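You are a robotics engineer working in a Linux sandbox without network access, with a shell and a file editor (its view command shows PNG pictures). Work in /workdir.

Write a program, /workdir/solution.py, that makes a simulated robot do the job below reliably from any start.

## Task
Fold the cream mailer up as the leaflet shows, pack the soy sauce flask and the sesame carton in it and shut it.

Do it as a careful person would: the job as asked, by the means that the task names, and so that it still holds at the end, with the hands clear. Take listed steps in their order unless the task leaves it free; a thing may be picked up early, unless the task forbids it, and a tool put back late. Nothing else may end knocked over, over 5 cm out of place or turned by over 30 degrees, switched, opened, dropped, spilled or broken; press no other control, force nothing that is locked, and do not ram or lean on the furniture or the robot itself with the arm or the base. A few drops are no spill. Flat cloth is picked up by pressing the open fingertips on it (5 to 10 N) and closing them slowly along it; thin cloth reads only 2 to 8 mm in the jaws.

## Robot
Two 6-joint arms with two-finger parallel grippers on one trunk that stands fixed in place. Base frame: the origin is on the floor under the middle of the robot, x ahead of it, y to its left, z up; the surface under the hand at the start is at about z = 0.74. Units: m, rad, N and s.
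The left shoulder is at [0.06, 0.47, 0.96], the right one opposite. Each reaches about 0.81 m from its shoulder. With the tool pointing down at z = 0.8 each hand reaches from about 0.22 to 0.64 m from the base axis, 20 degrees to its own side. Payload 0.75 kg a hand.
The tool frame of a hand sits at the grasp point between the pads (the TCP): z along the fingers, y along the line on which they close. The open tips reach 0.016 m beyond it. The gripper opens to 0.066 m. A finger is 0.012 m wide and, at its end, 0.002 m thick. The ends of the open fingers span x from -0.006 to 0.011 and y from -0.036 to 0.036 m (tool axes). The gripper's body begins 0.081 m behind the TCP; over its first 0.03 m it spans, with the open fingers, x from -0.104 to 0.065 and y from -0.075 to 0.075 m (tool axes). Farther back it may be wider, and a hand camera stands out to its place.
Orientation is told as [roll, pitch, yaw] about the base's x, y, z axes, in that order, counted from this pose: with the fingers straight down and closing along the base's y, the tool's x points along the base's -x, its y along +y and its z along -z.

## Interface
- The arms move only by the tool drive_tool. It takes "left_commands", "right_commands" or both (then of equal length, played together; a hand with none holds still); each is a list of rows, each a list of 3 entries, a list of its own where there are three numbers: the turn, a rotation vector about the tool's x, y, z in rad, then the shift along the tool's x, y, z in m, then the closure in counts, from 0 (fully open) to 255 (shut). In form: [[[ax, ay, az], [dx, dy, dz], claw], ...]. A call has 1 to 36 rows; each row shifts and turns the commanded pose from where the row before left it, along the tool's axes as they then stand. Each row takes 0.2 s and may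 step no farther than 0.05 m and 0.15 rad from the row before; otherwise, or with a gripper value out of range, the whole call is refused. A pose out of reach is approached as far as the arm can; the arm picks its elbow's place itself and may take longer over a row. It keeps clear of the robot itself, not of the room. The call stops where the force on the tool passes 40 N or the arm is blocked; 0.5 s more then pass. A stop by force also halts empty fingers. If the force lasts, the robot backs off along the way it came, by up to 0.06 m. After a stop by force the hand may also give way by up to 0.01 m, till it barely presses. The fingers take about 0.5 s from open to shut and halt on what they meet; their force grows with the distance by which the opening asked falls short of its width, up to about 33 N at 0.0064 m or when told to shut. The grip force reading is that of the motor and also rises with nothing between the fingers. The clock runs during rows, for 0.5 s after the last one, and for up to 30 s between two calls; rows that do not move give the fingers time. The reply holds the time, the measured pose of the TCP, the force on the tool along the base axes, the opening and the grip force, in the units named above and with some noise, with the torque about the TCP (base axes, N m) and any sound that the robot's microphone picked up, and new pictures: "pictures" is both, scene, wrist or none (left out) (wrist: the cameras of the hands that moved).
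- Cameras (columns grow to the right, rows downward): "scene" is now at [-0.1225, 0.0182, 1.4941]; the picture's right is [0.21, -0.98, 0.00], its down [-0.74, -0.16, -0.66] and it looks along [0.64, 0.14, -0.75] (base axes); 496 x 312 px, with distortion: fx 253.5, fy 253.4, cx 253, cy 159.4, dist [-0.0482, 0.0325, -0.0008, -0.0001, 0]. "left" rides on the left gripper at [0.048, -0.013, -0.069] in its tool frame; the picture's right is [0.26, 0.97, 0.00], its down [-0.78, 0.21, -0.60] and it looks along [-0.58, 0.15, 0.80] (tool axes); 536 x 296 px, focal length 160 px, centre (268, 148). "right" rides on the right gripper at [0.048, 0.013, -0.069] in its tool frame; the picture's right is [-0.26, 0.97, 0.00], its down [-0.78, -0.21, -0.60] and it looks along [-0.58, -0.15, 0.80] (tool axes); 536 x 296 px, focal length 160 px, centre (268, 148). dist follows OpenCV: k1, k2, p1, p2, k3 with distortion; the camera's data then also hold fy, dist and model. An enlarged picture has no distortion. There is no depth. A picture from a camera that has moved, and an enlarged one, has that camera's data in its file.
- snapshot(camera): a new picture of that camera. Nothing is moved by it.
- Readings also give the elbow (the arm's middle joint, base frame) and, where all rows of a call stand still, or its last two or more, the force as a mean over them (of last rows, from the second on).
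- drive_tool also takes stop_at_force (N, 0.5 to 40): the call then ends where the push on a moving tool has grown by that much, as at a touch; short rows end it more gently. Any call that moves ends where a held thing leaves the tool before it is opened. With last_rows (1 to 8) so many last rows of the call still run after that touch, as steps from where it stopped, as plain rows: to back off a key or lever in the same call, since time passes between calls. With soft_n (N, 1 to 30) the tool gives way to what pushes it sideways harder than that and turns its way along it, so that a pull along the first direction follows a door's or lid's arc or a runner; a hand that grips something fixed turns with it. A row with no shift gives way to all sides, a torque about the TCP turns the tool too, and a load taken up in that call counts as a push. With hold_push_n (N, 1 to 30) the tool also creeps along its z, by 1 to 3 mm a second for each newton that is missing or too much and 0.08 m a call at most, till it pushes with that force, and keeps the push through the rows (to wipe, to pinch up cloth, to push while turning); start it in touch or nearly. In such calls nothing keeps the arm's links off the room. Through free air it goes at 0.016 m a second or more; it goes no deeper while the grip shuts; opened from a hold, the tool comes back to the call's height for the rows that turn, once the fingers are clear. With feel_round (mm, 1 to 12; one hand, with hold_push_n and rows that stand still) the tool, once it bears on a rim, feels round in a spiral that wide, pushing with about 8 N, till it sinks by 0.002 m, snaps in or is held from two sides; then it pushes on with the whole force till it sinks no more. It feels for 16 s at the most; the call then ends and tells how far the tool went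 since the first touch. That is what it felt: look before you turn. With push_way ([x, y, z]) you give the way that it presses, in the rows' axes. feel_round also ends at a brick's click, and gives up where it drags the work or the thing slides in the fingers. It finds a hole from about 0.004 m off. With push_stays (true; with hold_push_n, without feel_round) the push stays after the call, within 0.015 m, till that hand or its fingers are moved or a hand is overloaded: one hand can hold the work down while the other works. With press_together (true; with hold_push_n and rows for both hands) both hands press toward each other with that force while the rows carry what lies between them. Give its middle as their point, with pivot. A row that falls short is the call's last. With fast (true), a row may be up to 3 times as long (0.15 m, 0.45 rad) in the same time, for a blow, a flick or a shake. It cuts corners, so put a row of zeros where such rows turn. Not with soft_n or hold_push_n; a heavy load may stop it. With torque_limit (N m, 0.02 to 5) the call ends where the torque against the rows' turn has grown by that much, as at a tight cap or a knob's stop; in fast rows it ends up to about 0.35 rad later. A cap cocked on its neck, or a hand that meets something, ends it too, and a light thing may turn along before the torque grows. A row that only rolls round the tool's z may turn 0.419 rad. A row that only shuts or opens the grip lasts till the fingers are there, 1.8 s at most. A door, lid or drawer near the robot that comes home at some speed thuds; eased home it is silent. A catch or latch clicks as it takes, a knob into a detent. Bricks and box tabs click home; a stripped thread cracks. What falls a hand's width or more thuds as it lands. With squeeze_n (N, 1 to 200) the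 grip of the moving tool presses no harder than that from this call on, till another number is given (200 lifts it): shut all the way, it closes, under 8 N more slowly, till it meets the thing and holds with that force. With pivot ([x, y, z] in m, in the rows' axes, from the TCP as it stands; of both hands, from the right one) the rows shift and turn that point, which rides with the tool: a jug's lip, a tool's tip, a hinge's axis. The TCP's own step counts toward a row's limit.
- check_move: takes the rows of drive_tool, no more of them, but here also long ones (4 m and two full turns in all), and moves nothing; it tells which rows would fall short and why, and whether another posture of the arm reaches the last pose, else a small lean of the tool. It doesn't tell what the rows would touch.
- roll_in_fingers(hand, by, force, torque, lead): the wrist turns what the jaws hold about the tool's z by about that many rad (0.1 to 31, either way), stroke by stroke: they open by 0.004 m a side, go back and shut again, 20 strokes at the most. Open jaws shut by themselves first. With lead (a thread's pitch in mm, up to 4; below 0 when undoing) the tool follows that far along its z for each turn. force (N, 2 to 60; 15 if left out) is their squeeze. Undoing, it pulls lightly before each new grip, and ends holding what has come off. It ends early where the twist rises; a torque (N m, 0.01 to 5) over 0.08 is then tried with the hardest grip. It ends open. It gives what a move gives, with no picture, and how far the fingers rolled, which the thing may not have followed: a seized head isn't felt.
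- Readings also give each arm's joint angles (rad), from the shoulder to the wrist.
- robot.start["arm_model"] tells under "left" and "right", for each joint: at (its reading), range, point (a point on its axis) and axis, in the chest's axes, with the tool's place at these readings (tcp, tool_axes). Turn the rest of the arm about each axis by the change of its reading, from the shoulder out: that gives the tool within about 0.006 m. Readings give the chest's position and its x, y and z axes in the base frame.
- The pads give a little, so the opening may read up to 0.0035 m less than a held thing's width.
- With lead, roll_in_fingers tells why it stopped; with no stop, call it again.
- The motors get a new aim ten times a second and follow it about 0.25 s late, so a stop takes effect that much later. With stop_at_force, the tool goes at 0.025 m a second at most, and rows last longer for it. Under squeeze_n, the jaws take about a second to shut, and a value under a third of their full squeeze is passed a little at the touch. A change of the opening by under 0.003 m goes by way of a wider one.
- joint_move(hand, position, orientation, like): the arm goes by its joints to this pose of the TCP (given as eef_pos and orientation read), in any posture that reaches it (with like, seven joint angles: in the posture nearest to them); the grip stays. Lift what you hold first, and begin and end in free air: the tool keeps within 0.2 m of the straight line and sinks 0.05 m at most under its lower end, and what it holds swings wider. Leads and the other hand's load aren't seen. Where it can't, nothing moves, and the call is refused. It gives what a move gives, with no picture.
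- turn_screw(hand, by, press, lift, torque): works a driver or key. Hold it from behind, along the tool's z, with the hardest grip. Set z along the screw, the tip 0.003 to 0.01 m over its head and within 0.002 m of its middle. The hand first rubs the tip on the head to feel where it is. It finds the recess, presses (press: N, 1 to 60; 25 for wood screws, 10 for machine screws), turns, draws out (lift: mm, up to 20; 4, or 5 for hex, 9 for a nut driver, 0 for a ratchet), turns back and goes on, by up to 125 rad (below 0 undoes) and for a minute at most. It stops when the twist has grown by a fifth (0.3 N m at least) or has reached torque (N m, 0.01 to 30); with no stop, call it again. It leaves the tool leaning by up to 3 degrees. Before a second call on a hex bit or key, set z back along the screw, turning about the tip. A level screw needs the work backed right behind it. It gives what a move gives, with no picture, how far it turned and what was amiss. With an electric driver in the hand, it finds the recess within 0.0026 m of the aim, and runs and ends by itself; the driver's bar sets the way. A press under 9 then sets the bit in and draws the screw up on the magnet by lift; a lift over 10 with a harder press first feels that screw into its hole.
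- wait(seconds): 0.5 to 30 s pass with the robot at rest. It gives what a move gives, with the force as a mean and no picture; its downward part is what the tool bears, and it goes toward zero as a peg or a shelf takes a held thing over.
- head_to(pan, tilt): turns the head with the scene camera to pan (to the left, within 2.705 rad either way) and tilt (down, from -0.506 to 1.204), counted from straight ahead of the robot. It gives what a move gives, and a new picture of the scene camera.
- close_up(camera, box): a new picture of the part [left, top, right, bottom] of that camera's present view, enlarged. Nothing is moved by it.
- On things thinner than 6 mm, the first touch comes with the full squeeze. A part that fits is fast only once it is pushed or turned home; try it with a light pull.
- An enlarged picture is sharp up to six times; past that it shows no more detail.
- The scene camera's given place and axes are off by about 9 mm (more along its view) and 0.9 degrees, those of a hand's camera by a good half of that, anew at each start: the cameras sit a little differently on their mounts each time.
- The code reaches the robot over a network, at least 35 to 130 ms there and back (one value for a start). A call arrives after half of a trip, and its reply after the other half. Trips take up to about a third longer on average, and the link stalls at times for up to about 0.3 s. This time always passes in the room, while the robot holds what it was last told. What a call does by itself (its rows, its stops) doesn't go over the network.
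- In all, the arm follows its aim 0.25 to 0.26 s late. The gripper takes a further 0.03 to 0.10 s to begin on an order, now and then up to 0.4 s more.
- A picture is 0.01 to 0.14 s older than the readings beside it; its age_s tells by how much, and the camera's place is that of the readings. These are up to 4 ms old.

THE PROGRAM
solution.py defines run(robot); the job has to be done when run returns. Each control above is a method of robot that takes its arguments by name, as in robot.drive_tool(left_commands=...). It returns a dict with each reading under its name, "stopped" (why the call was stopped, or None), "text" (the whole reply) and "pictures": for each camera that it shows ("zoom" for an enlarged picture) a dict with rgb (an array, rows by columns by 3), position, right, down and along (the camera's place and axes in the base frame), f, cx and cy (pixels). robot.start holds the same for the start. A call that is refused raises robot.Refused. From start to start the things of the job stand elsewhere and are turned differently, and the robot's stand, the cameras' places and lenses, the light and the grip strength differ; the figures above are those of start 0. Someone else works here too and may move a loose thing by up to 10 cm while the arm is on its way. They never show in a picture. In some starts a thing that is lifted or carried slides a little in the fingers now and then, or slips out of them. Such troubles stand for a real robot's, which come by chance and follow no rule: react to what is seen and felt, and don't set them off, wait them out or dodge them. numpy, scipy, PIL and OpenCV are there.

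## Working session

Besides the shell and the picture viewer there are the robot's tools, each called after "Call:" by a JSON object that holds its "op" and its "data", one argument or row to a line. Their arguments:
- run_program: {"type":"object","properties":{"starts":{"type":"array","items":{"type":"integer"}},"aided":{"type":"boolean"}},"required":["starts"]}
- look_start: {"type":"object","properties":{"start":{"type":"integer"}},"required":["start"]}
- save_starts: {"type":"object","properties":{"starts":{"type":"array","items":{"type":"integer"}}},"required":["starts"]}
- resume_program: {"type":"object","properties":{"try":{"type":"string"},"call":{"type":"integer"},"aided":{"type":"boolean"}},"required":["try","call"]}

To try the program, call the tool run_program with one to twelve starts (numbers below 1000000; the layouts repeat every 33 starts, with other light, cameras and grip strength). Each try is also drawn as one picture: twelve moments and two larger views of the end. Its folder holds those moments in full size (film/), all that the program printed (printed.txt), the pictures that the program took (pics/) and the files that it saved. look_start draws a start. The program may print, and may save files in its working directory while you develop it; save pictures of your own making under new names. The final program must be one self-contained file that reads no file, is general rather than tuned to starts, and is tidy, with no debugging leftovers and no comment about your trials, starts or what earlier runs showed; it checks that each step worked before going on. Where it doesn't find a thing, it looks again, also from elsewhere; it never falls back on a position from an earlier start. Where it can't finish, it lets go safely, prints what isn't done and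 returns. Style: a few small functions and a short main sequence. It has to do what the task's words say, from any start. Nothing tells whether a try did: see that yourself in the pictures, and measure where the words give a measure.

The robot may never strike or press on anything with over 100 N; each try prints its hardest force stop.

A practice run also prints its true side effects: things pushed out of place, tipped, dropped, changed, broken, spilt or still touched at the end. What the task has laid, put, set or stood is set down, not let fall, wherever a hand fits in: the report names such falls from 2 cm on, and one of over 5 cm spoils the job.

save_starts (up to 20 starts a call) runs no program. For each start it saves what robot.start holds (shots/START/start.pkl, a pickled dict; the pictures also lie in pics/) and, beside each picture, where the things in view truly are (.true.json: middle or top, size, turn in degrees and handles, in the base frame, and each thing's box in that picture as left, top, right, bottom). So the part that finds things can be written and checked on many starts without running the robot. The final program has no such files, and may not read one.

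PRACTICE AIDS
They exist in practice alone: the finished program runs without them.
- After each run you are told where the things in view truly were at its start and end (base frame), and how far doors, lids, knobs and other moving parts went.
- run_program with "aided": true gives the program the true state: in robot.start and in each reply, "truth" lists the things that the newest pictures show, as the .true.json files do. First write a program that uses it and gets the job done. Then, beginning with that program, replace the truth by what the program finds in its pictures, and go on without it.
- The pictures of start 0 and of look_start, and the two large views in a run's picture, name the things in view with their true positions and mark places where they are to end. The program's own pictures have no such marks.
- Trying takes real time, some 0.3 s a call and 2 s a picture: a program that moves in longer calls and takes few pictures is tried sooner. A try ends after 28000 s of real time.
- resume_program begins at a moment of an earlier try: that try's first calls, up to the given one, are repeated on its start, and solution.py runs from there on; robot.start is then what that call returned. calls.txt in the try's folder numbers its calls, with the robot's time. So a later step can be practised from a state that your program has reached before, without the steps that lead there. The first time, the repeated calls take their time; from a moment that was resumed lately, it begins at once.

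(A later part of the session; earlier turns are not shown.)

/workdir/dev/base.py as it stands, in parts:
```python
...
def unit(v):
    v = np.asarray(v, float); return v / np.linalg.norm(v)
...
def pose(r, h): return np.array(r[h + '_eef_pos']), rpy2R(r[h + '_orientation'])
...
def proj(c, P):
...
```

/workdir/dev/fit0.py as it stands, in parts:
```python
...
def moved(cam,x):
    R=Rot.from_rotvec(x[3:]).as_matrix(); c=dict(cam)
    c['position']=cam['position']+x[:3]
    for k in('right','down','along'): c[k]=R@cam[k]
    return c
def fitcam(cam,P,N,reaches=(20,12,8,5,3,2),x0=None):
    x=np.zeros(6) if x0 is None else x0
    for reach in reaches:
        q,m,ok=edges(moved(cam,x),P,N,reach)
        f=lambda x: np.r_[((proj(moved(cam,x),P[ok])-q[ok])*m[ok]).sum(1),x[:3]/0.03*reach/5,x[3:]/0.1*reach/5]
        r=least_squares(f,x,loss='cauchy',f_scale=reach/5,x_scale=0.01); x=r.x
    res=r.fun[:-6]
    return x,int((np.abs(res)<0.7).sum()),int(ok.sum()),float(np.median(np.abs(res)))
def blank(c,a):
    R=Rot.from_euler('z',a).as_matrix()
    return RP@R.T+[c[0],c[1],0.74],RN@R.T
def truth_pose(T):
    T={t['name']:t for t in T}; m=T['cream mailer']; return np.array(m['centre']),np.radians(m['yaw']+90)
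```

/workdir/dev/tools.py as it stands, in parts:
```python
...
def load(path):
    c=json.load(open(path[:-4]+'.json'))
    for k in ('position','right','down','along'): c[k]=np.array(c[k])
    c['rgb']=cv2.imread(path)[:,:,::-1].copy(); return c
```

```bash
cd /workdir; cat > /tmp/an.py <<'EOF'
import sys,pickle; sys.path.insert(0,'/workdir/dev')
from fit0 import *
np.set_printoptions(precision=1,suppress=True,linewidth=200)
for d in sys.argv[1:]:
    T,log=pickle.load(open(d+'/log.pkl','rb'))
    c,a=truth_pose(T); P,N=blank(c,a); ims=[]; out=[]
    for h,p,R,r in log:
        cam=r['pictures'][h]
        best=None
        for x0 in [np.zeros(6)]+[np.r_[0,0,0,0.06*v] for v in np.r_[np.eye(3),-np.eye(3)]]:
            o=fitcam(cam,P,N,x0=x0)
            if best is None or o[1]>best[1]: best=o
        x,n,m,med=best
        pm,Rm=pose(r,h); dR=Rot.from_rotvec(x[3:]).as_matrix()
        tip=pm+0.016*Rm[:,2]
        tip2=cam['position']+x[:3]+dR@(tip-cam['position'])
        print(h,'q',np.degrees(r[h+'_joint angles'])[[0,1,3,4,5,6]].round(0),'n',n,m,'%.2f'%med,'tip err',(tip2-tip)*1000,'rot',np.degrees(x[3:]),'rot tool',np.degrees(Rm.T@x[3:]),'meas-cmd',(pm-p)*1000)
        im=cam['rgb'][:,:,::-1].copy()
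        for u,v in proj(moved(cam,x),P): cv2.circle(im,(int(np.clip(u,-999,999)),int(np.clip(v,-999,999))),1,(0,0,255),-1)
        ims.append(im); out.append((h,p,R,{k:v for k,v in r.items() if k!='pictures'},moved({k:v for k,v in cam.items() if k!='rgb'},x),n,med))
    pickle.dump(out,open(d+'/fit.pkl','wb'))
    cv2.imwrite('/tmp/a.png',np.vstack([np.hstack(ims[i:i+3]) for i in (0,12)]))
EOF
python3 /tmp/an.py runs/005_start1 runs/005_start8
```

```text
left q [ 42.  21. 108.   6.  26. 130.] n 162 164 0.14 tip err [ 2.8 -4.2 -5.7] rot [ 1.1  0.9 -1.8] rot tool [-1.5 -0.7  1.7] meas-cmd [ -3.7   2.8 -15.6]
left q [  44.   20.  110. -133.  -26.   98.] n 143 145 0.14 tip err [12.3 -3.2 -4.6] rot [ 0.6 -2.4 -0.1] rot tool [-1.9  0.4  1.6] meas-cmd [ -1.3   3.  -15.6]
left q [  38.   19.  114. -150.  -43.  -74.] n 92 98 0.15 tip err [15.  -8.2 -4.5] rot [-0.6 -2.  -0.9] rot tool [1.6 0.5 1.6] meas-cmd [ -3.8   2.4 -11.9]
left q [ 41.   5. 131.   1.  23.  43.] n 179 191 0.16 tip err [ 0.7 -0.8 -7.5] rot [ 1.8  1.3 -1.6] rot tool [-1.4  1.7  1.7] meas-cmd [-1.1  2.6 -8.4]
left q [ 31.  24. 101.  26.  58.  15.] n 182 201 0.16 tip err [-4.2 -0.7 -4.1] rot [ 1.3  1.6 -2.3] rot tool [-1.6  2.2  1.4] meas-cmd [-3.9  2.2 -5. ]
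left q [ 47.  33.  78.  10.  75. -46.] n 122 126 0.12 tip err [ 0.2  6.6 -3.8] rot [ 2.4  0.5 -1.6] rot tool [0.5 2.6 1.1] meas-cmd [-2.9  2.9 -6. ]
left q [ 32.  12. 124.  50.  46.  50.] n 172 180 0.14 tip err [-3.  -5.1 -2.2] rot [-0.2  1.4 -2.8] rot tool [-2.4  1.4  1.6] meas-cmd [-3.6  1.4 -9.6]
left q [ 39.  26.  95.  -3.  61. -16.] n 154 163 0.16 tip err [ 0.1  5.  -3.6] rot [ 2.4  0.9 -1.2] rot tool [-0.6  2.4  1.3] meas-cmd [-2.7  3.5 -5.9]
left q [ 38.  21. 107.  48.  35. -54.] n 123 133 0.13 tip err [-3.8 -3.  -6.7] rot [ 1.3  1.2 -2.8] rot tool [1.6 2.4 1.6] meas-cmd [ -4.4   1.3 -16. ]
left q [ 26.  11. 128.  45.  42. -67.] n 193 210 0.13 tip err [-3.5 -2.4 -5. ] rot [ 0.8  1.2 -2.5] rot tool [1.4 2.  1.5] meas-cmd [-2.   0.7 -8.3]
left q [39. 32. 85.  3. 70. 38.] n 157 168 0.12 tip err [-1.8  2.  -3.6] rot [ 2.   1.2 -1.4] rot tool [-2.1  1.2  1.2] meas-cmd [-2.9  3.1 -5.2]
left q [ 37.  22. 104.  -5.  60. -50.] n 228 230 0.15 tip err [ 2.3  6.2 -3. ] rot [ 2.3  0.6 -1.2] rot tool [0.5 2.4 1.3] meas-cmd [ -4.4   1.6 -11.9]
right q [ 43.  41.  74.  37.  52. -68.] n 218 235 0.16 tip err [ -2.2  -2.9 -10.7] rot [-2.3 -2.9  5.9] rot tool [-0.9  2.9 -6.2] meas-cmd [-4.6 -3.8 -9.8]
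right q [ 45.  28. 107.  95.  28.  23.] n 200 209 0.14 tip err [-10.7   6.2  -7.2] rot [-1.7 -4.2  5.7] rot tool [ 2.1  0.4 -6.9] meas-cmd [ -0.8  -2.9 -16.8]
right q [42. 36. 90. 73. 46. 77.] n 185 194 0.14 tip err [-11.1   2.2  -9.2] rot [-1.1 -4.1  5.5] rot tool [ 2.  -2.  -6.3] meas-cmd [-3.4 -2.8 -9. ]
right q [ 58.  41.  76.  35.  42. -55.] n 141 146 0.10 tip err [  0.1  -3.7 -11.5] rot [-2.3 -3.3  6.1] rot tool [-0.5  3.  -6.6] meas-cmd [-2.4 -5.7 -9.9]
right q [ 54.  36.  93.  50.  30. -76.] n 167 180 0.12 tip err [ -3.2  -0.6 -10.8] rot [-1.9 -3.1  6.3] rot tool [-1.4  2.1 -6.9] meas-cmd [ -2.3  -4.2 -19. ]
right q [61. 34. 90. 22. 24. 46.] n 208 220 0.17 tip err [ -3.   -3.1 -12. ] rot [-3.3 -3.4  5.9] rot tool [ 2.5  0.3 -7.1] meas-cmd [ -4.9  -8.9 -26.2]
right q [50. 38. 83. 57. 27. 66.] n 196 205 0.21 tip err [ -8.9   2.9 -11.1] rot [-3.  -4.   5.5] rot tool [ 2.3 -1.  -7. ] meas-cmd [ -2.3  -4.  -10.5]
right q [61. 42. 77. 29. 30. 99.] n 155 168 0.20 tip err [ -4.7  -1.8 -12.6] rot [-3.1 -3.9  5.6] rot tool [ 1.7 -2.1 -7. ] meas-cmd [ -3.5  -4.3 -10.7]
right q [56. 42. 77. 17. 25. 47.] n 133 141 0.12 tip err [ -3.1  -2.3 -12.3] rot [-4.  -3.6  5.3] rot tool [ 2.4  0.1 -7.2] meas-cmd [-1.6 -1.2 -6.6]
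right q [52. 36. 85. 35. 28. 29.] n 164 180 0.12 tip err [ -5.7  -1.2 -12.1] rot [-3.3 -3.5  5.7] rot tool [ 2.4  0.7 -7.1] meas-cmd [ -1.8  -2.7 -21.4]
right q [  52.   35.  102.  105.   21. -130.] n 193 201 0.11 tip err [-5.   6.3 -6.9] rot [-1.3 -4.2  6. ] rot tool [-2.   0.2 -7.2] meas-cmd [ -3.9  -2.7 -19.4]
right q [ 58.  30.  96.  16.  21. -41.] n 218 233 0.14 tip err [  0.2  -2.3 -10. ] rot [-3.7 -3.2  5.9] rot tool [-0.4  2.3 -7.3] meas-cmd [ -3.4  -7.2 -24.5]
left q [ 46.  19. 111.   2.  25. 138.] n 163 171 0.14 tip err [ 1.4  1.3 -5.4] rot [ 2.5 -2.1 -3.5] rot tool [ 0.9 -1.3  4.5] meas-cmd [ -2.9   2.2 -14.1]
left q [  48.   17.  113. -134.  -23.  103.] n 140 143 0.15 tip err [ -4.2 -12.5  -2.5] rot [ 2.7 -2.8 -3.1] rot tool [-0.5  2.1  4.5] meas-cmd [ -1.2   2.9 -14. ]
left q [ 42.  16. 118.  30.  39. 109.] n 111 114 0.18 tip err [-1.9  5.4 -9.7] rot [ 2.4 -1.8 -4. ] rot tool [ 0.3 -2.8  4.1] meas-cmd [ -2.6   2.7 -10.3]
left q [ 47.   3. 134.  -5.  23.  54.] n 181 194 0.16 tip err [ 6.2 -7.  -2.2] rot [ 2.5 -1.3 -3.9] rot tool [-1.4 -0.3  4.6] meas-cmd [-1.4  2.8 -7.4]
left q [ 35.  21. 106.  27.  54.  17.] n 164 178 0.16 tip err [ 1.9 -1.4 -8.2] rot [ 3.1 -0.9 -3.6] rot tool [-3.8  0.3  3.1] meas-cmd [-4.2  2.6 -5.1]
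left q [ 50.  31.  82.  10.  73. -43.] n 118 123 0.13 tip err [ 0.8 -3.3 -4.8] rot [ 4.  -2.3 -2.5] rot tool [-2.2  4.4  1.7] meas-cmd [-2.5  3.4 -6.5]
left q [ 37.   9. 129.  53.  42.  51.] n 169 180 0.14 tip err [ -3.3   1.5 -11.2] rot [ 1.9 -0.9 -4.3] rot tool [-2.8 -1.2  3.7] meas-cmd [-2.7  1.3 -8.5]
left q [ 43.  23.  99.  -3.  59. -12.] n 164 171 0.16 tip err [ 4.4 -5.4 -2.6] rot [ 3.8 -1.5 -2.8] rot tool [-3.5  2.2  2.7] meas-cmd [-2.8  4.4 -5.4]
left q [ 42.  18. 111.  50.  31. -53.] n 109 115 0.11 tip err [ -7.6 -10.   -4.5] rot [ 3.1 -1.1 -4. ] rot tool [-0.3  3.2  4.1] meas-cmd [ -3.9   1.2 -13.6]
left q [ 30.   7. 133.  47.  39. -65.] n 200 208 0.11 tip err [-8.3 -8.6 -4.9] rot [ 2.9 -0.2 -4.5] rot tool [-0.1  3.8  3.8] meas-cmd [-1.7 -0.1 -6.3]
left q [43. 29. 90.  4. 68. 41.] n 140 149 0.16 tip err [ 9.1 -0.1 -4.2] rot [ 3.4 -1.7 -2.6] rot tool [-3.7 -1.8  2.1] meas-cmd [-2.9  3.7 -6.1]
left q [ 41.  19. 108.  -5.  58. -46.] n 224 225 0.16 tip err [ 1.  -4.6 -2.3] rot [ 4.  -1.5 -3.1] rot tool [-1.9  4.   2.8] meas-cmd [ -3.6   1.2 -10.2]
right q [ 45.  35.  84.  39.  47. -70.] n 225 228 0.17 tip err [-3.  -1.1 -5.9] rot [-3.2 -1.6  0. ] rot tool [ 1.3  3.2 -0.6] meas-cmd [-5.  -3.8 -8.9]
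right q [ 48.  24. 114. 104.  26.  16.] n 176 182 0.16 tip err [-22.1   1.3  -7.8] rot [-3.1  0.7  2.2] rot tool [ 3.4 -1.4 -1.2] meas-cmd [ -0.6  -2.4 -15.4]
right q [44. 31. 99. 77. 44. 73.] n 135 140 0.11 tip err [-18.6  -1.7  -9.8] rot [-4.5  0.4  1.9] rot tool [ 1.7 -4.5 -0.2] meas-cmd [-3.5 -2.9 -7.7]
right q [ 61.  37.  84.  37.  37. -56.] n 137 143 0.10 tip err [-3.5 -2.1 -4.7] rot [-2.  -2.   0.3] rot tool [ 1.5  2.1 -1.2] meas-cmd [-2.  -5.4 -9. ]
right q [ 57.  32. 101.  56.  26. -80.] n 179 187 0.15 tip err [-6.7 -1.9 -4.3] rot [-1.9 -1.2  1.2] rot tool [ 0.2  2.  -1.6] meas-cmd [ -3.   -4.2 -18.6]
right q [64. 31. 97. 22. 20. 48.] n 209 212 0.11 tip err [-12.    0.5  -1.3] rot [-0.9 -2.1  0.9] rot tool [ 0.7 -1.3 -2. ] meas-cmd [ -3.2  -9.  -24.6]
right q [52. 33. 92. 65. 23. 58.] n 196 201 0.17 tip err [-17.9   2.8  -5.5] rot [-2.7 -0.6  1. ] rot tool [ 1.7 -2.  -1.4] meas-cmd [ -2.9  -4.2 -10.1]
right q [63. 37. 85. 30. 25. 98.] n 192 193 0.16 tip err [-14.7   1.6  -1.9] rot [-1.7 -1.8  0.5] rot tool [-0.  -1.9 -1.6] meas-cmd [-1.9 -4.8 -9.5]
right q [58. 37. 86. 16. 21. 50.] n 137 143 0.12 tip err [-13.2   3.4  -1.4] rot [-0.9 -2.1  0.7] rot tool [ 0.4 -1.3 -2. ] meas-cmd [-1.8 -1.6 -9.1]
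right q [55. 31. 94. 38. 23. 27.] n 165 170 0.12 tip err [-12.5   0.7  -3.8] rot [-1.7 -1.8  0.6] rot tool [ 1.5 -1.1 -1.8] meas-cmd [ -2.6  -2.  -20.1]
right q [ 55.  31. 109. -61. -20.  38.] n 224 230 0.12 tip err [-20.1   3.4  -2.9] rot [-0.4  1.2  3.7] rot tool [-3.6  0.3 -1.5] meas-cmd [ -0.4  -4.2 -17.3]
right q [ 61.  25. 103.  12.  18. -36.] n 221 226 0.14 tip err [-6.4  3.8  2.4] rot [-0.  -1.8  1.4] rot tool [ 0.8 -0.4 -2.1] meas-cmd [ -3.1  -7.4 -22.2]
```

```bash
cd /workdir; cat > /tmp/an2.py <<'EOF'
import sys,pickle; sys.path.insert(0,'/workdir/dev')
from base import *
np.set_printoptions(precision=2,suppress=True,linewidth=200)
def rz(a): return Rot.from_euler('z',a).as_matrix()
def ry(a): return Rot.from_euler('y',a).as_matrix()
def rx(a): return Rot.from_euler('x',a).as_matrix()
def canon(h,q):
    q=np.array(q)[[0,1,3,4,5,6]]; s=-1 if h=='left' else 1
    return q*[s,1,1,s,1,s]
def fk(h,q,full=False):
    S=np.array([0.06,0.47 if h=='left' else -0.47,0.96])
    R0=rz(q[0]); R1=R0@ry(q[1]); E=S+R1@[0.05955,0,0.3]
    R2=R1@ry(q[2]-np.pi/2); R3=R2@rx(q[3]); W=E+R2@[0.3,0,0]
    R4=R3@ry(q[4]); R5=R4@rx(q[5])
    T=R5@np.array([[0,0,1],[0,1,0],[-1,0,0.]])
    p=W+T[:,2]*0.1997
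    if full:
        O=[S,S,E,W,W,W]; A=[R0[:,2],R1[:,1],R2[:,1],R2[:,0],R4[:,1],R5[:,0]]
        ms=[(1,0.79,S+R1@[0.02,0,0.2]),(2,0.32,E+R2@[0.1,0,0]),(3,0.41,E+R2@[0.25,0,0]),(4,0.12,W+R4@[0.05,0,0]),(5,0.1,W+T@[0,0,0.08]),(5,0.42,W+T@[-0.034,0,0.094]),(5,0.17,W+T@[0,0,0.14])]
        tau=np.array([sum(A[j]@np.cross(c-O[j],[0,0,-9.81*m]) for k,m,c in ms if k>=j) for j in range(6)])
        return p,T,tau
    return p,T
if __name__=='__main__':
  for d in sys.argv[1:]:
    F=pickle.load(open(d+'/fit.pkl','rb'))
    for h in('left','right'):
        D=[f for f in F if f[0]==h]
        e=[np.r_[(fk(h,canon(h,f[3][h+'_joint angles']))[0]-pose(f[3],h)[0])*1000,np.degrees(Rot.from_matrix(fk(h,canon(h,f[3][h+'_joint angles']))[1]@pose(f[3],h)[1].T).as_rotvec())] for f in D]
        print(h,'fk chk',np.abs(e).max(0))
        sy=-1 if h=='left' else 1
        C0=np.array([0.048,0.013*sy,-0.069]); al=unit([-0.58,-0.15*sy,0.80]); rt=unit([-0.26*sy,0.97,0]); rt=unit(rt-al*(rt@al)); CR=np.c_[rt,np.cross(al,rt),al]
        for mode in range(4):
            def res(x,pr=True):
                out=[]
                for _,p,R,r,cam,n,med in D:
                    q=canon(h,r[h+'_joint angles']); tau=fk(h,q,True)[2]
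                    qq=q+x[:6]+(mode>=1)*x[12:18]*tau+(mode>=2)*x[18:24]*np.tanh(tau/0.03)
                    pp,T=fk(h,qq)
                    if mode>=3: pp=pp+x[24:27]
                    cp=pp+T@(C0+x[6:9]); cR=T@Rot.from_rotvec(x[9:12]).as_matrix()@CR
                    out.append(np.r_[(cp-cam['position'])*1000,Rot.from_matrix(cR@np.c_[cam['right'],cam['down'],cam['along']].T).as_rotvec()*200])
                out=np.array(out)
                return np.r_[out.ravel(),x[:6]/0.1,x[6:9]/0.01,x[9:12]/0.02,x[12:18]/0.05,x[18:24]/0.05,x[24:]/0.01] if pr else out
            x=least_squares(res,np.zeros(27),x_scale=0.01).x
            print(' mode',mode,'rms',np.sqrt((res(x,False)**2).mean(0)),'off',np.degrees(x[:6]),'cam',x[6:9]*1000,np.degrees(x[9:12]),'\n      comp',np.degrees(x[12:18]),'lash',np.degrees(x[18:24]),x[24:]*1000)
        print('  sag/tau')
        for _,p,R,r,cam,n,med in D[:0]:
            q=canon(h,r[h+'_joint angles']); print(fk(h,q,True)[2])
EOF
python3 /tmp/an2.py runs/005_start1 runs/005_start8
```

```text
left fk chk [0.61 0.39 0.6  0.16 0.11 0.12]
 mode 0 rms [0.66 0.62 0.98 0.5  0.92 0.51] off [-0.1   1.29 -1.53  1.12  1.97  0.5 ] cam [ 1.96 -0.81  1.63] [-0.34  0.82  0.02] 
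      comp [0. 0. 0. 0. 0. 0.] lash [0. 0. 0. 0. 0. 0.] [0. 0. 0.]
 mode 1 rms [0.63 0.62 0.42 0.57 0.8  0.51] off [-0.1   2.27 -1.62  1.15  1.97  0.55] cam [ 2.08 -0.87  1.19] [-0.33  0.84  0.03] 
      comp [-0.   -0.14  0.02 -0.58 -0.52  0.05] lash [0. 0. 0. 0. 0. 0.] [0. 0. 0.]
 mode 2 rms [0.62 0.63 0.41 0.56 0.78 0.52] off [-0.1   1.82 -1.26  1.15  1.97  0.55] cam [ 2.07 -0.87  1.15] [-0.34  0.83  0.03] 
      comp [-0.   -0.14  0.   -1.07 -0.73  0.2 ] lash [ 0.    0.46 -0.31  0.1   0.04 -0.04] [0. 0. 0.]
 mode 3 rms [0.59 0.28 0.38 0.25 0.38 0.31] off [-0.73  0.39 -0.34  1.04  1.95  0.  ] cam [ 2.11 -0.91  3.06] [-0.37  0.74  0.  ] 
      comp [-0.   -0.05  0.02 -0.14 -0.68  0.13] lash [-0.    0.1  -0.08  0.02  0.05 -0.05] [ 7.55  0.69 -1.64]
  sag/tau
right fk chk [0.52 0.62 0.5  0.11 0.1  0.12]
 mode 0 rms [0.71 0.74 0.81 1.15 0.55 0.81] off [ 0.46  0.77 -0.79 -3.46  1.47 -3.51] cam [ 1.08 -2.63  3.24] [ 0.25  0.16 -0.11] 
      comp [0. 0. 0. 0. 0. 0.] lash [0. 0. 0. 0. 0. 0.] [0. 0. 0.]
 mode 1 rms [0.62 0.44 0.55 0.54 0.35 0.59] off [ 0.47  0.1   0.37 -4.08  1.41 -3.16] cam [ 1.05 -2.74  4.22] [ 0.14  0.08 -0.09] 
      comp [ 0.    0.07 -0.36 -1.2   1.56  1.86] lash [0. 0. 0. 0. 0. 0.] [0. 0. 0.]
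 mode 2 rms [0.61 0.41 0.55 0.52 0.34 0.62] off [ 0.47  0.07  0.31 -4.06  1.42 -3.16] cam [ 1.05 -2.73  4.23] [ 0.14  0.08 -0.09] 
      comp [ 0.    0.07 -0.36 -1.41  1.66  1.09] lash [-0.    0.02  0.08  0.08 -0.03  0.07] [0. 0. 0.]
 mode 3 rms [0.43 0.38 0.61 0.31 0.33 0.38] off [ 0.08  0.35 -0.17 -3.34  1.37 -4.1 ] cam [ 1.27 -2.76  2.14] [ 0.16  0.09 -0.13] 
      comp [-0.   -0.01  0.07 -0.62  0.61  0.64] lash [-0.    0.09 -0.04  0.02  0.01  0.04] [-0.74  5.6  -0.27]
  sag/tau
left fk chk [0.48 0.52 0.76 0.13 0.14 0.18]
 mode 0 rms [1.12 0.9  0.82 0.85 0.9  0.65] off [-1.6   0.77 -1.02  4.63  0.98 -1.16] cam [-7.19 -2.09  2.26] [ 0.08  0.69 -0.  ] 
      comp [0. 0. 0. 0. 0. 0.] lash [0. 0. 0. 0. 0. 0.] [0. 0. 0.]
 mode 1 rms [1.06 0.92 0.51 0.78 1.   0.65] off [-1.59  1.05 -0.7   4.64  0.96 -1.13] cam [-7.06 -2.16  2.36] [ 0.09  0.71 -0.  ] 
      comp [ 0.   -0.05 -0.12 -0.1   0.7   1.48] lash [0. 0. 0. 0. 0. 0.] [0. 0. 0.]
 mode 2 rms [1.05 0.95 0.48 0.78 0.92 0.64] off [-1.59  0.82 -0.28  4.61  0.94 -1.08] cam [-7.02 -2.11  2.3 ] [0.06 0.7  0.  ] 
      comp [-0.   -0.04 -0.24  0.41 -0.15  0.37] lash [-0.    0.21 -0.07 -0.09  0.2   0.15] [0. 0. 0.]
 mode 3 rms [0.39 0.31 0.33 0.21 0.29 0.3 ] off [-0.67  0.08 -0.28  4.62  0.78 -0.23] cam [-7.53 -1.84  1.79] [0.07 0.67 0.03] 
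      comp [ 0.   -0.04  0.21 -0.58 -0.23  0.13] lash [ 0.    0.02 -0.07  0.09  0.05  0.07] [-0.64 -9.03 -1.15]
  sag/tau
right fk chk [0.59 0.37 0.86 0.1  0.15 0.17]
 mode 0 rms [0.54 0.61 0.41 0.44 0.33 0.35] off [ 1.98  0.44 -0.32 -5.6  -0.82  4.81] cam [ 2.   -3.7  -4.51] [ 0.27 -0.27  0.24] 
      comp [0. 0. 0. 0. 0. 0.] lash [0. 0. 0. 0. 0. 0.] [0. 0. 0.]
 mode 1 rms [0.54 0.5  0.38 0.34 0.33 0.29] off [ 1.98  0.24  0.23 -5.79 -0.88  4.91] cam [ 1.99 -3.76 -3.98] [ 0.25 -0.28  0.24] 
      comp [ 0.    0.02 -0.15 -0.41  0.5   0.82] lash [0. 0. 0. 0. 0. 0.] [0. 0. 0.]
 mode 2 rms [0.53 0.5  0.37 0.35 0.33 0.28] off [ 1.99  0.22  0.16 -5.81 -0.87  4.91] cam [ 1.99 -3.74 -4.06] [ 0.24 -0.28  0.24] 
      comp [ 0.    0.01 -0.15 -0.34  0.59  0.17] lash [ 0.    0.05  0.04 -0.04 -0.04  0.08] [0. 0. 0.]
 mode 3 rms [0.47 0.45 0.35 0.24 0.33 0.21] off [ 1.84 -0.06  0.3  -5.43 -0.93  4.45] cam [ 2.14 -3.74 -5.64] [ 0.25 -0.26  0.23] 
      comp [ 0.    0.    0.01  0.04  0.19 -0.04] lash [ 0.   -0.02  0.08 -0.06 -0.02  0.07] [ 0.56  3.77 -1.63]
  sag/tau
```

```bash
cd /workdir; cp /tmp/an2.py dev/an2.py; cat > /tmp/an3.py <<'EOF'
import sys,pickle; sys.path.insert(0,'/workdir/dev')
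from an2 import *
np.set_printoptions(precision=2,suppress=True,linewidth=200)
def ik(h,p,R,q0):
    f=lambda q:np.r_[fk(h,q)[0]-p,Rot.from_matrix(fk(h,q)[1]@R.T).as_rotvec()*0.2]
    return least_squares(f,q0).x
for d in sys.argv[1:]:
    F=pickle.load(open(d+'/fit.pkl','rb')); last=None
    for h,p,R,r,cam,n,med in F:
        q=canon(h,r[h+'_joint angles']); qc=ik(h,p,R,q); tau=fk(h,q,True)[2]
        print(h[0],'q',np.degrees(q).round(0),'e',np.degrees(q-qc),'tau',tau,'dir',np.sign(q-last) if last is not None else '',r[h+'_ft_force']); last=q
EOF
python3 /tmp/an3.py runs/005_start1
```

```text
l q [ -42.   21.  108.   -6.   26. -130.] e [-0.08  1.72  0.29 -0.02  0.03  0.22] tau [ 0.    6.26  3.11 -0.05  0.23 -0.04] dir  [4.5, -4.6, -3.2]
l q [-44.  20. 110. 133. -26. -98.] e [ 0.13  1.71  0.27 -0.46  0.31  0.55] tau [ 0.    6.34  3.3   0.25 -0.16  0.01] dir [-1. -1.  1.  1. -1.  1.] [3.3, -4.8, -3.8]
l q [-38.  19. 114. 150. -43.  74.] e [-0.09  1.61  0.03  0.21 -0.05 -0.41] tau [0.   5.68 2.75 0.11 0.03 0.01] dir [ 1. -1.  1.  1. -1.  1.] [3.3, -3.2, -3.3]
l q [-41.   5. 131.  -1.  23. -43.] e [ 0.09  1.32  0.04  0.46 -0.19 -0.34] tau [ 0.    4.51  2.91 -0.06  0.36 -0.03] dir [-1. -1.  1. -1.  1. -1.] [3.3, -3.2, -4.2]
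l q [-31.  24. 101. -26.  58. -15.] e [-0.11  0.23  0.7   0.29 -0.17 -0.18] tau [ 0.    6.61  3.16  0.17  0.06 -0.04] dir [ 1.  1. -1. -1.  1.  1.] [-4.8, 2.5, 0.2]
l q [-47.  33.  78. -10.  75.  46.] e [ 0.06  0.07  1.1  -0.06 -0.54 -0.07] tau [ 0.    7.69  3.47  0.2   0.01 -0.03] dir [-1.  1. -1.  1.  1.  1.] [-5.8, 5.3, 1.1]
l q [-32.  12. 124. -50.  46. -50.] e [-0.06  1.51 -0.14  0.39  0.39  0.21] tau [ 0.    5.02  2.67  0.21 -0.09 -0.02] dir [ 1. -1.  1. -1. -1. -1.] [3.9, -3.2, -3.2]
l q [-39.  26.  95.   3.  61.  16.] e [ 0.16  0.49  0.53 -0.16  0.05 -0.05] tau [0.   6.9  3.28 0.01 0.11 0.  ] dir [-1.  1. -1.  1.  1.  1.] [-1.5, 0.5, 0.8]
l q [-38.  21. 107. -48.  35.  54.] e [-0.27  1.7   0.06  0.56  0.19 -0.62] tau [ 0.    6.48  3.35  0.27  0.13 -0.04] dir [ 1. -1.  1. -1. -1.  1.] [4.8, -4.6, -2.2]
l q [-26.  11. 128. -45.  42.  67.] e [-0.08  1.39  0.   -0.14 -0.28  0.31] tau [ 0.    4.81  2.64  0.28 -0.07 -0.05] dir [ 1. -1.  1.  1.  1.  1.] [4.6, -2.2, -4.8]
l q [-39.  32.  85.  -3.  70. -38.] e [ 0.19  0.31  0.7  -0.08 -0.17  0.42] tau [ 0.    7.44  3.33 -0.04  0.02  0.  ] dir [-1.  1. -1.  1.  1. -1.] [-5.4, 4.8, 0.7]
l q [-37.  22. 104.   5.  60.  50.] e [-0.13  1.87 -0.18 -0.13  0.56 -0.19] tau [ 0.    6.26  3.04  0.04  0.02 -0.  ] dir [ 1. -1.  1.  1. -1.  1.] [5.4, -4.0, -2.5]
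r q [ 43.  41.  74.  37.  52. -68.] e [ 0.09  0.45  0.72 -0.43  0.46  0.06] tau [ 0.    8.43  3.68 -0.4   0.14  0.01] dir [ 1.  1. -1.  1. -1. -1.] [-5.5, -6.5, 1.7]
r q [ 45.  28. 107.  95.  28.  23.] e [-0.2   1.85 -0.05 -0.18  0.31 -0.37] tau [ 0.    6.93  3.11 -0.17 -0.22  0.07] dir [ 1. -1.  1.  1. -1.  1.] [6.3, 5.3, -3.9]
r q [42. 36. 90. 73. 46. 77.] e [ 0.05  0.32  1.07  0.49 -0.39 -0.97] tau [ 0.    7.68  3.28 -0.37 -0.18 -0.01] dir [-1.  1. -1. -1.  1.  1.] [-5.5, -4.7, 1.0]
r q [ 58.  41.  76.  35.  42. -55.] e [-0.08  0.39  0.83 -0.27  0.34  0.56] tau [ 0.    8.51  3.69 -0.31  0.24  0.01] dir [ 1.  1. -1. -1. -1. -1.] [-3.0, -6.5, 0.8]
r q [ 54.  36.  93.  50.  30. -76.] e [-0.07  2.05 -0.29 -0.87  0.53  0.62] tau [ 0.    7.74  3.33 -0.28  0.11  0.  ] dir [-1. -1.  1.  1. -1. -1.] [5.4, 5.7, -3.8]
r q [61. 34. 90. 22. 24. 46.] e [-0.03  1.94  0.85 -0.51  0.44  0.56] tau [0.   7.81 3.5  0.01 0.43 0.08] dir [ 1. -1. -1. -1. -1.  1.] [0.6, 0.4, -3.2]
r q [50. 38. 83. 57. 27. 66.] e [ 0.01  0.45  0.8  -0.62 -0.11  0.24] tau [ 0.    8.21  3.67 -0.15  0.18  0.07] dir [-1.  1. -1.  1.  1.  1.] [-4.9, -5.9, 1.6]
r q [61. 42. 77. 29. 30. 99.] e [ 0.16  0.42  0.93 -0.27 -0.14  0.37] tau [ 0.    8.46  3.64 -0.06  0.31  0.05] dir [ 1.  1. -1. -1.  1.  1.] [-4.6, -7.7, 1.2]
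r q [56. 42. 77. 17. 25. 47.] e [-0.01  0.54 -0.05  0.26  0.44  0.13] tau [0.   8.58 3.75 0.03 0.49 0.08] dir [-1.  0.  1. -1. -1. -1.] [2.6, 2.0, 1.4]
r q [52. 36. 85. 35. 28. 29.] e [ 0.09  2.14 -0.29 -0.66  0.23  0.63] tau [ 0.    8.08  3.66 -0.07  0.38  0.09] dir [-1. -1.  1.  1.  1. -1.] [5.5, 6.7, -3.8]
r q [  52.   35.  102.  105.   21. -130.] e [ 0.16  1.93 -0.12 -0.97  0.09  0.87] tau [ 0.    7.48  3.13 -0.21 -0.38 -0.01] dir [ 1. -1.  1.  1. -1. -1.] [4.0, 3.2, -4.9]
r q [ 58.  30.  96.  16.  21. -41.] e [-0.12  2.04  0.87  0.33 -0.09 -0.45] tau [ 0.    7.43  3.51 -0.11  0.48 -0.02] dir [ 1. -1. -1. -1.  1.  1.] [0.0, -0.2, -4.3]
```

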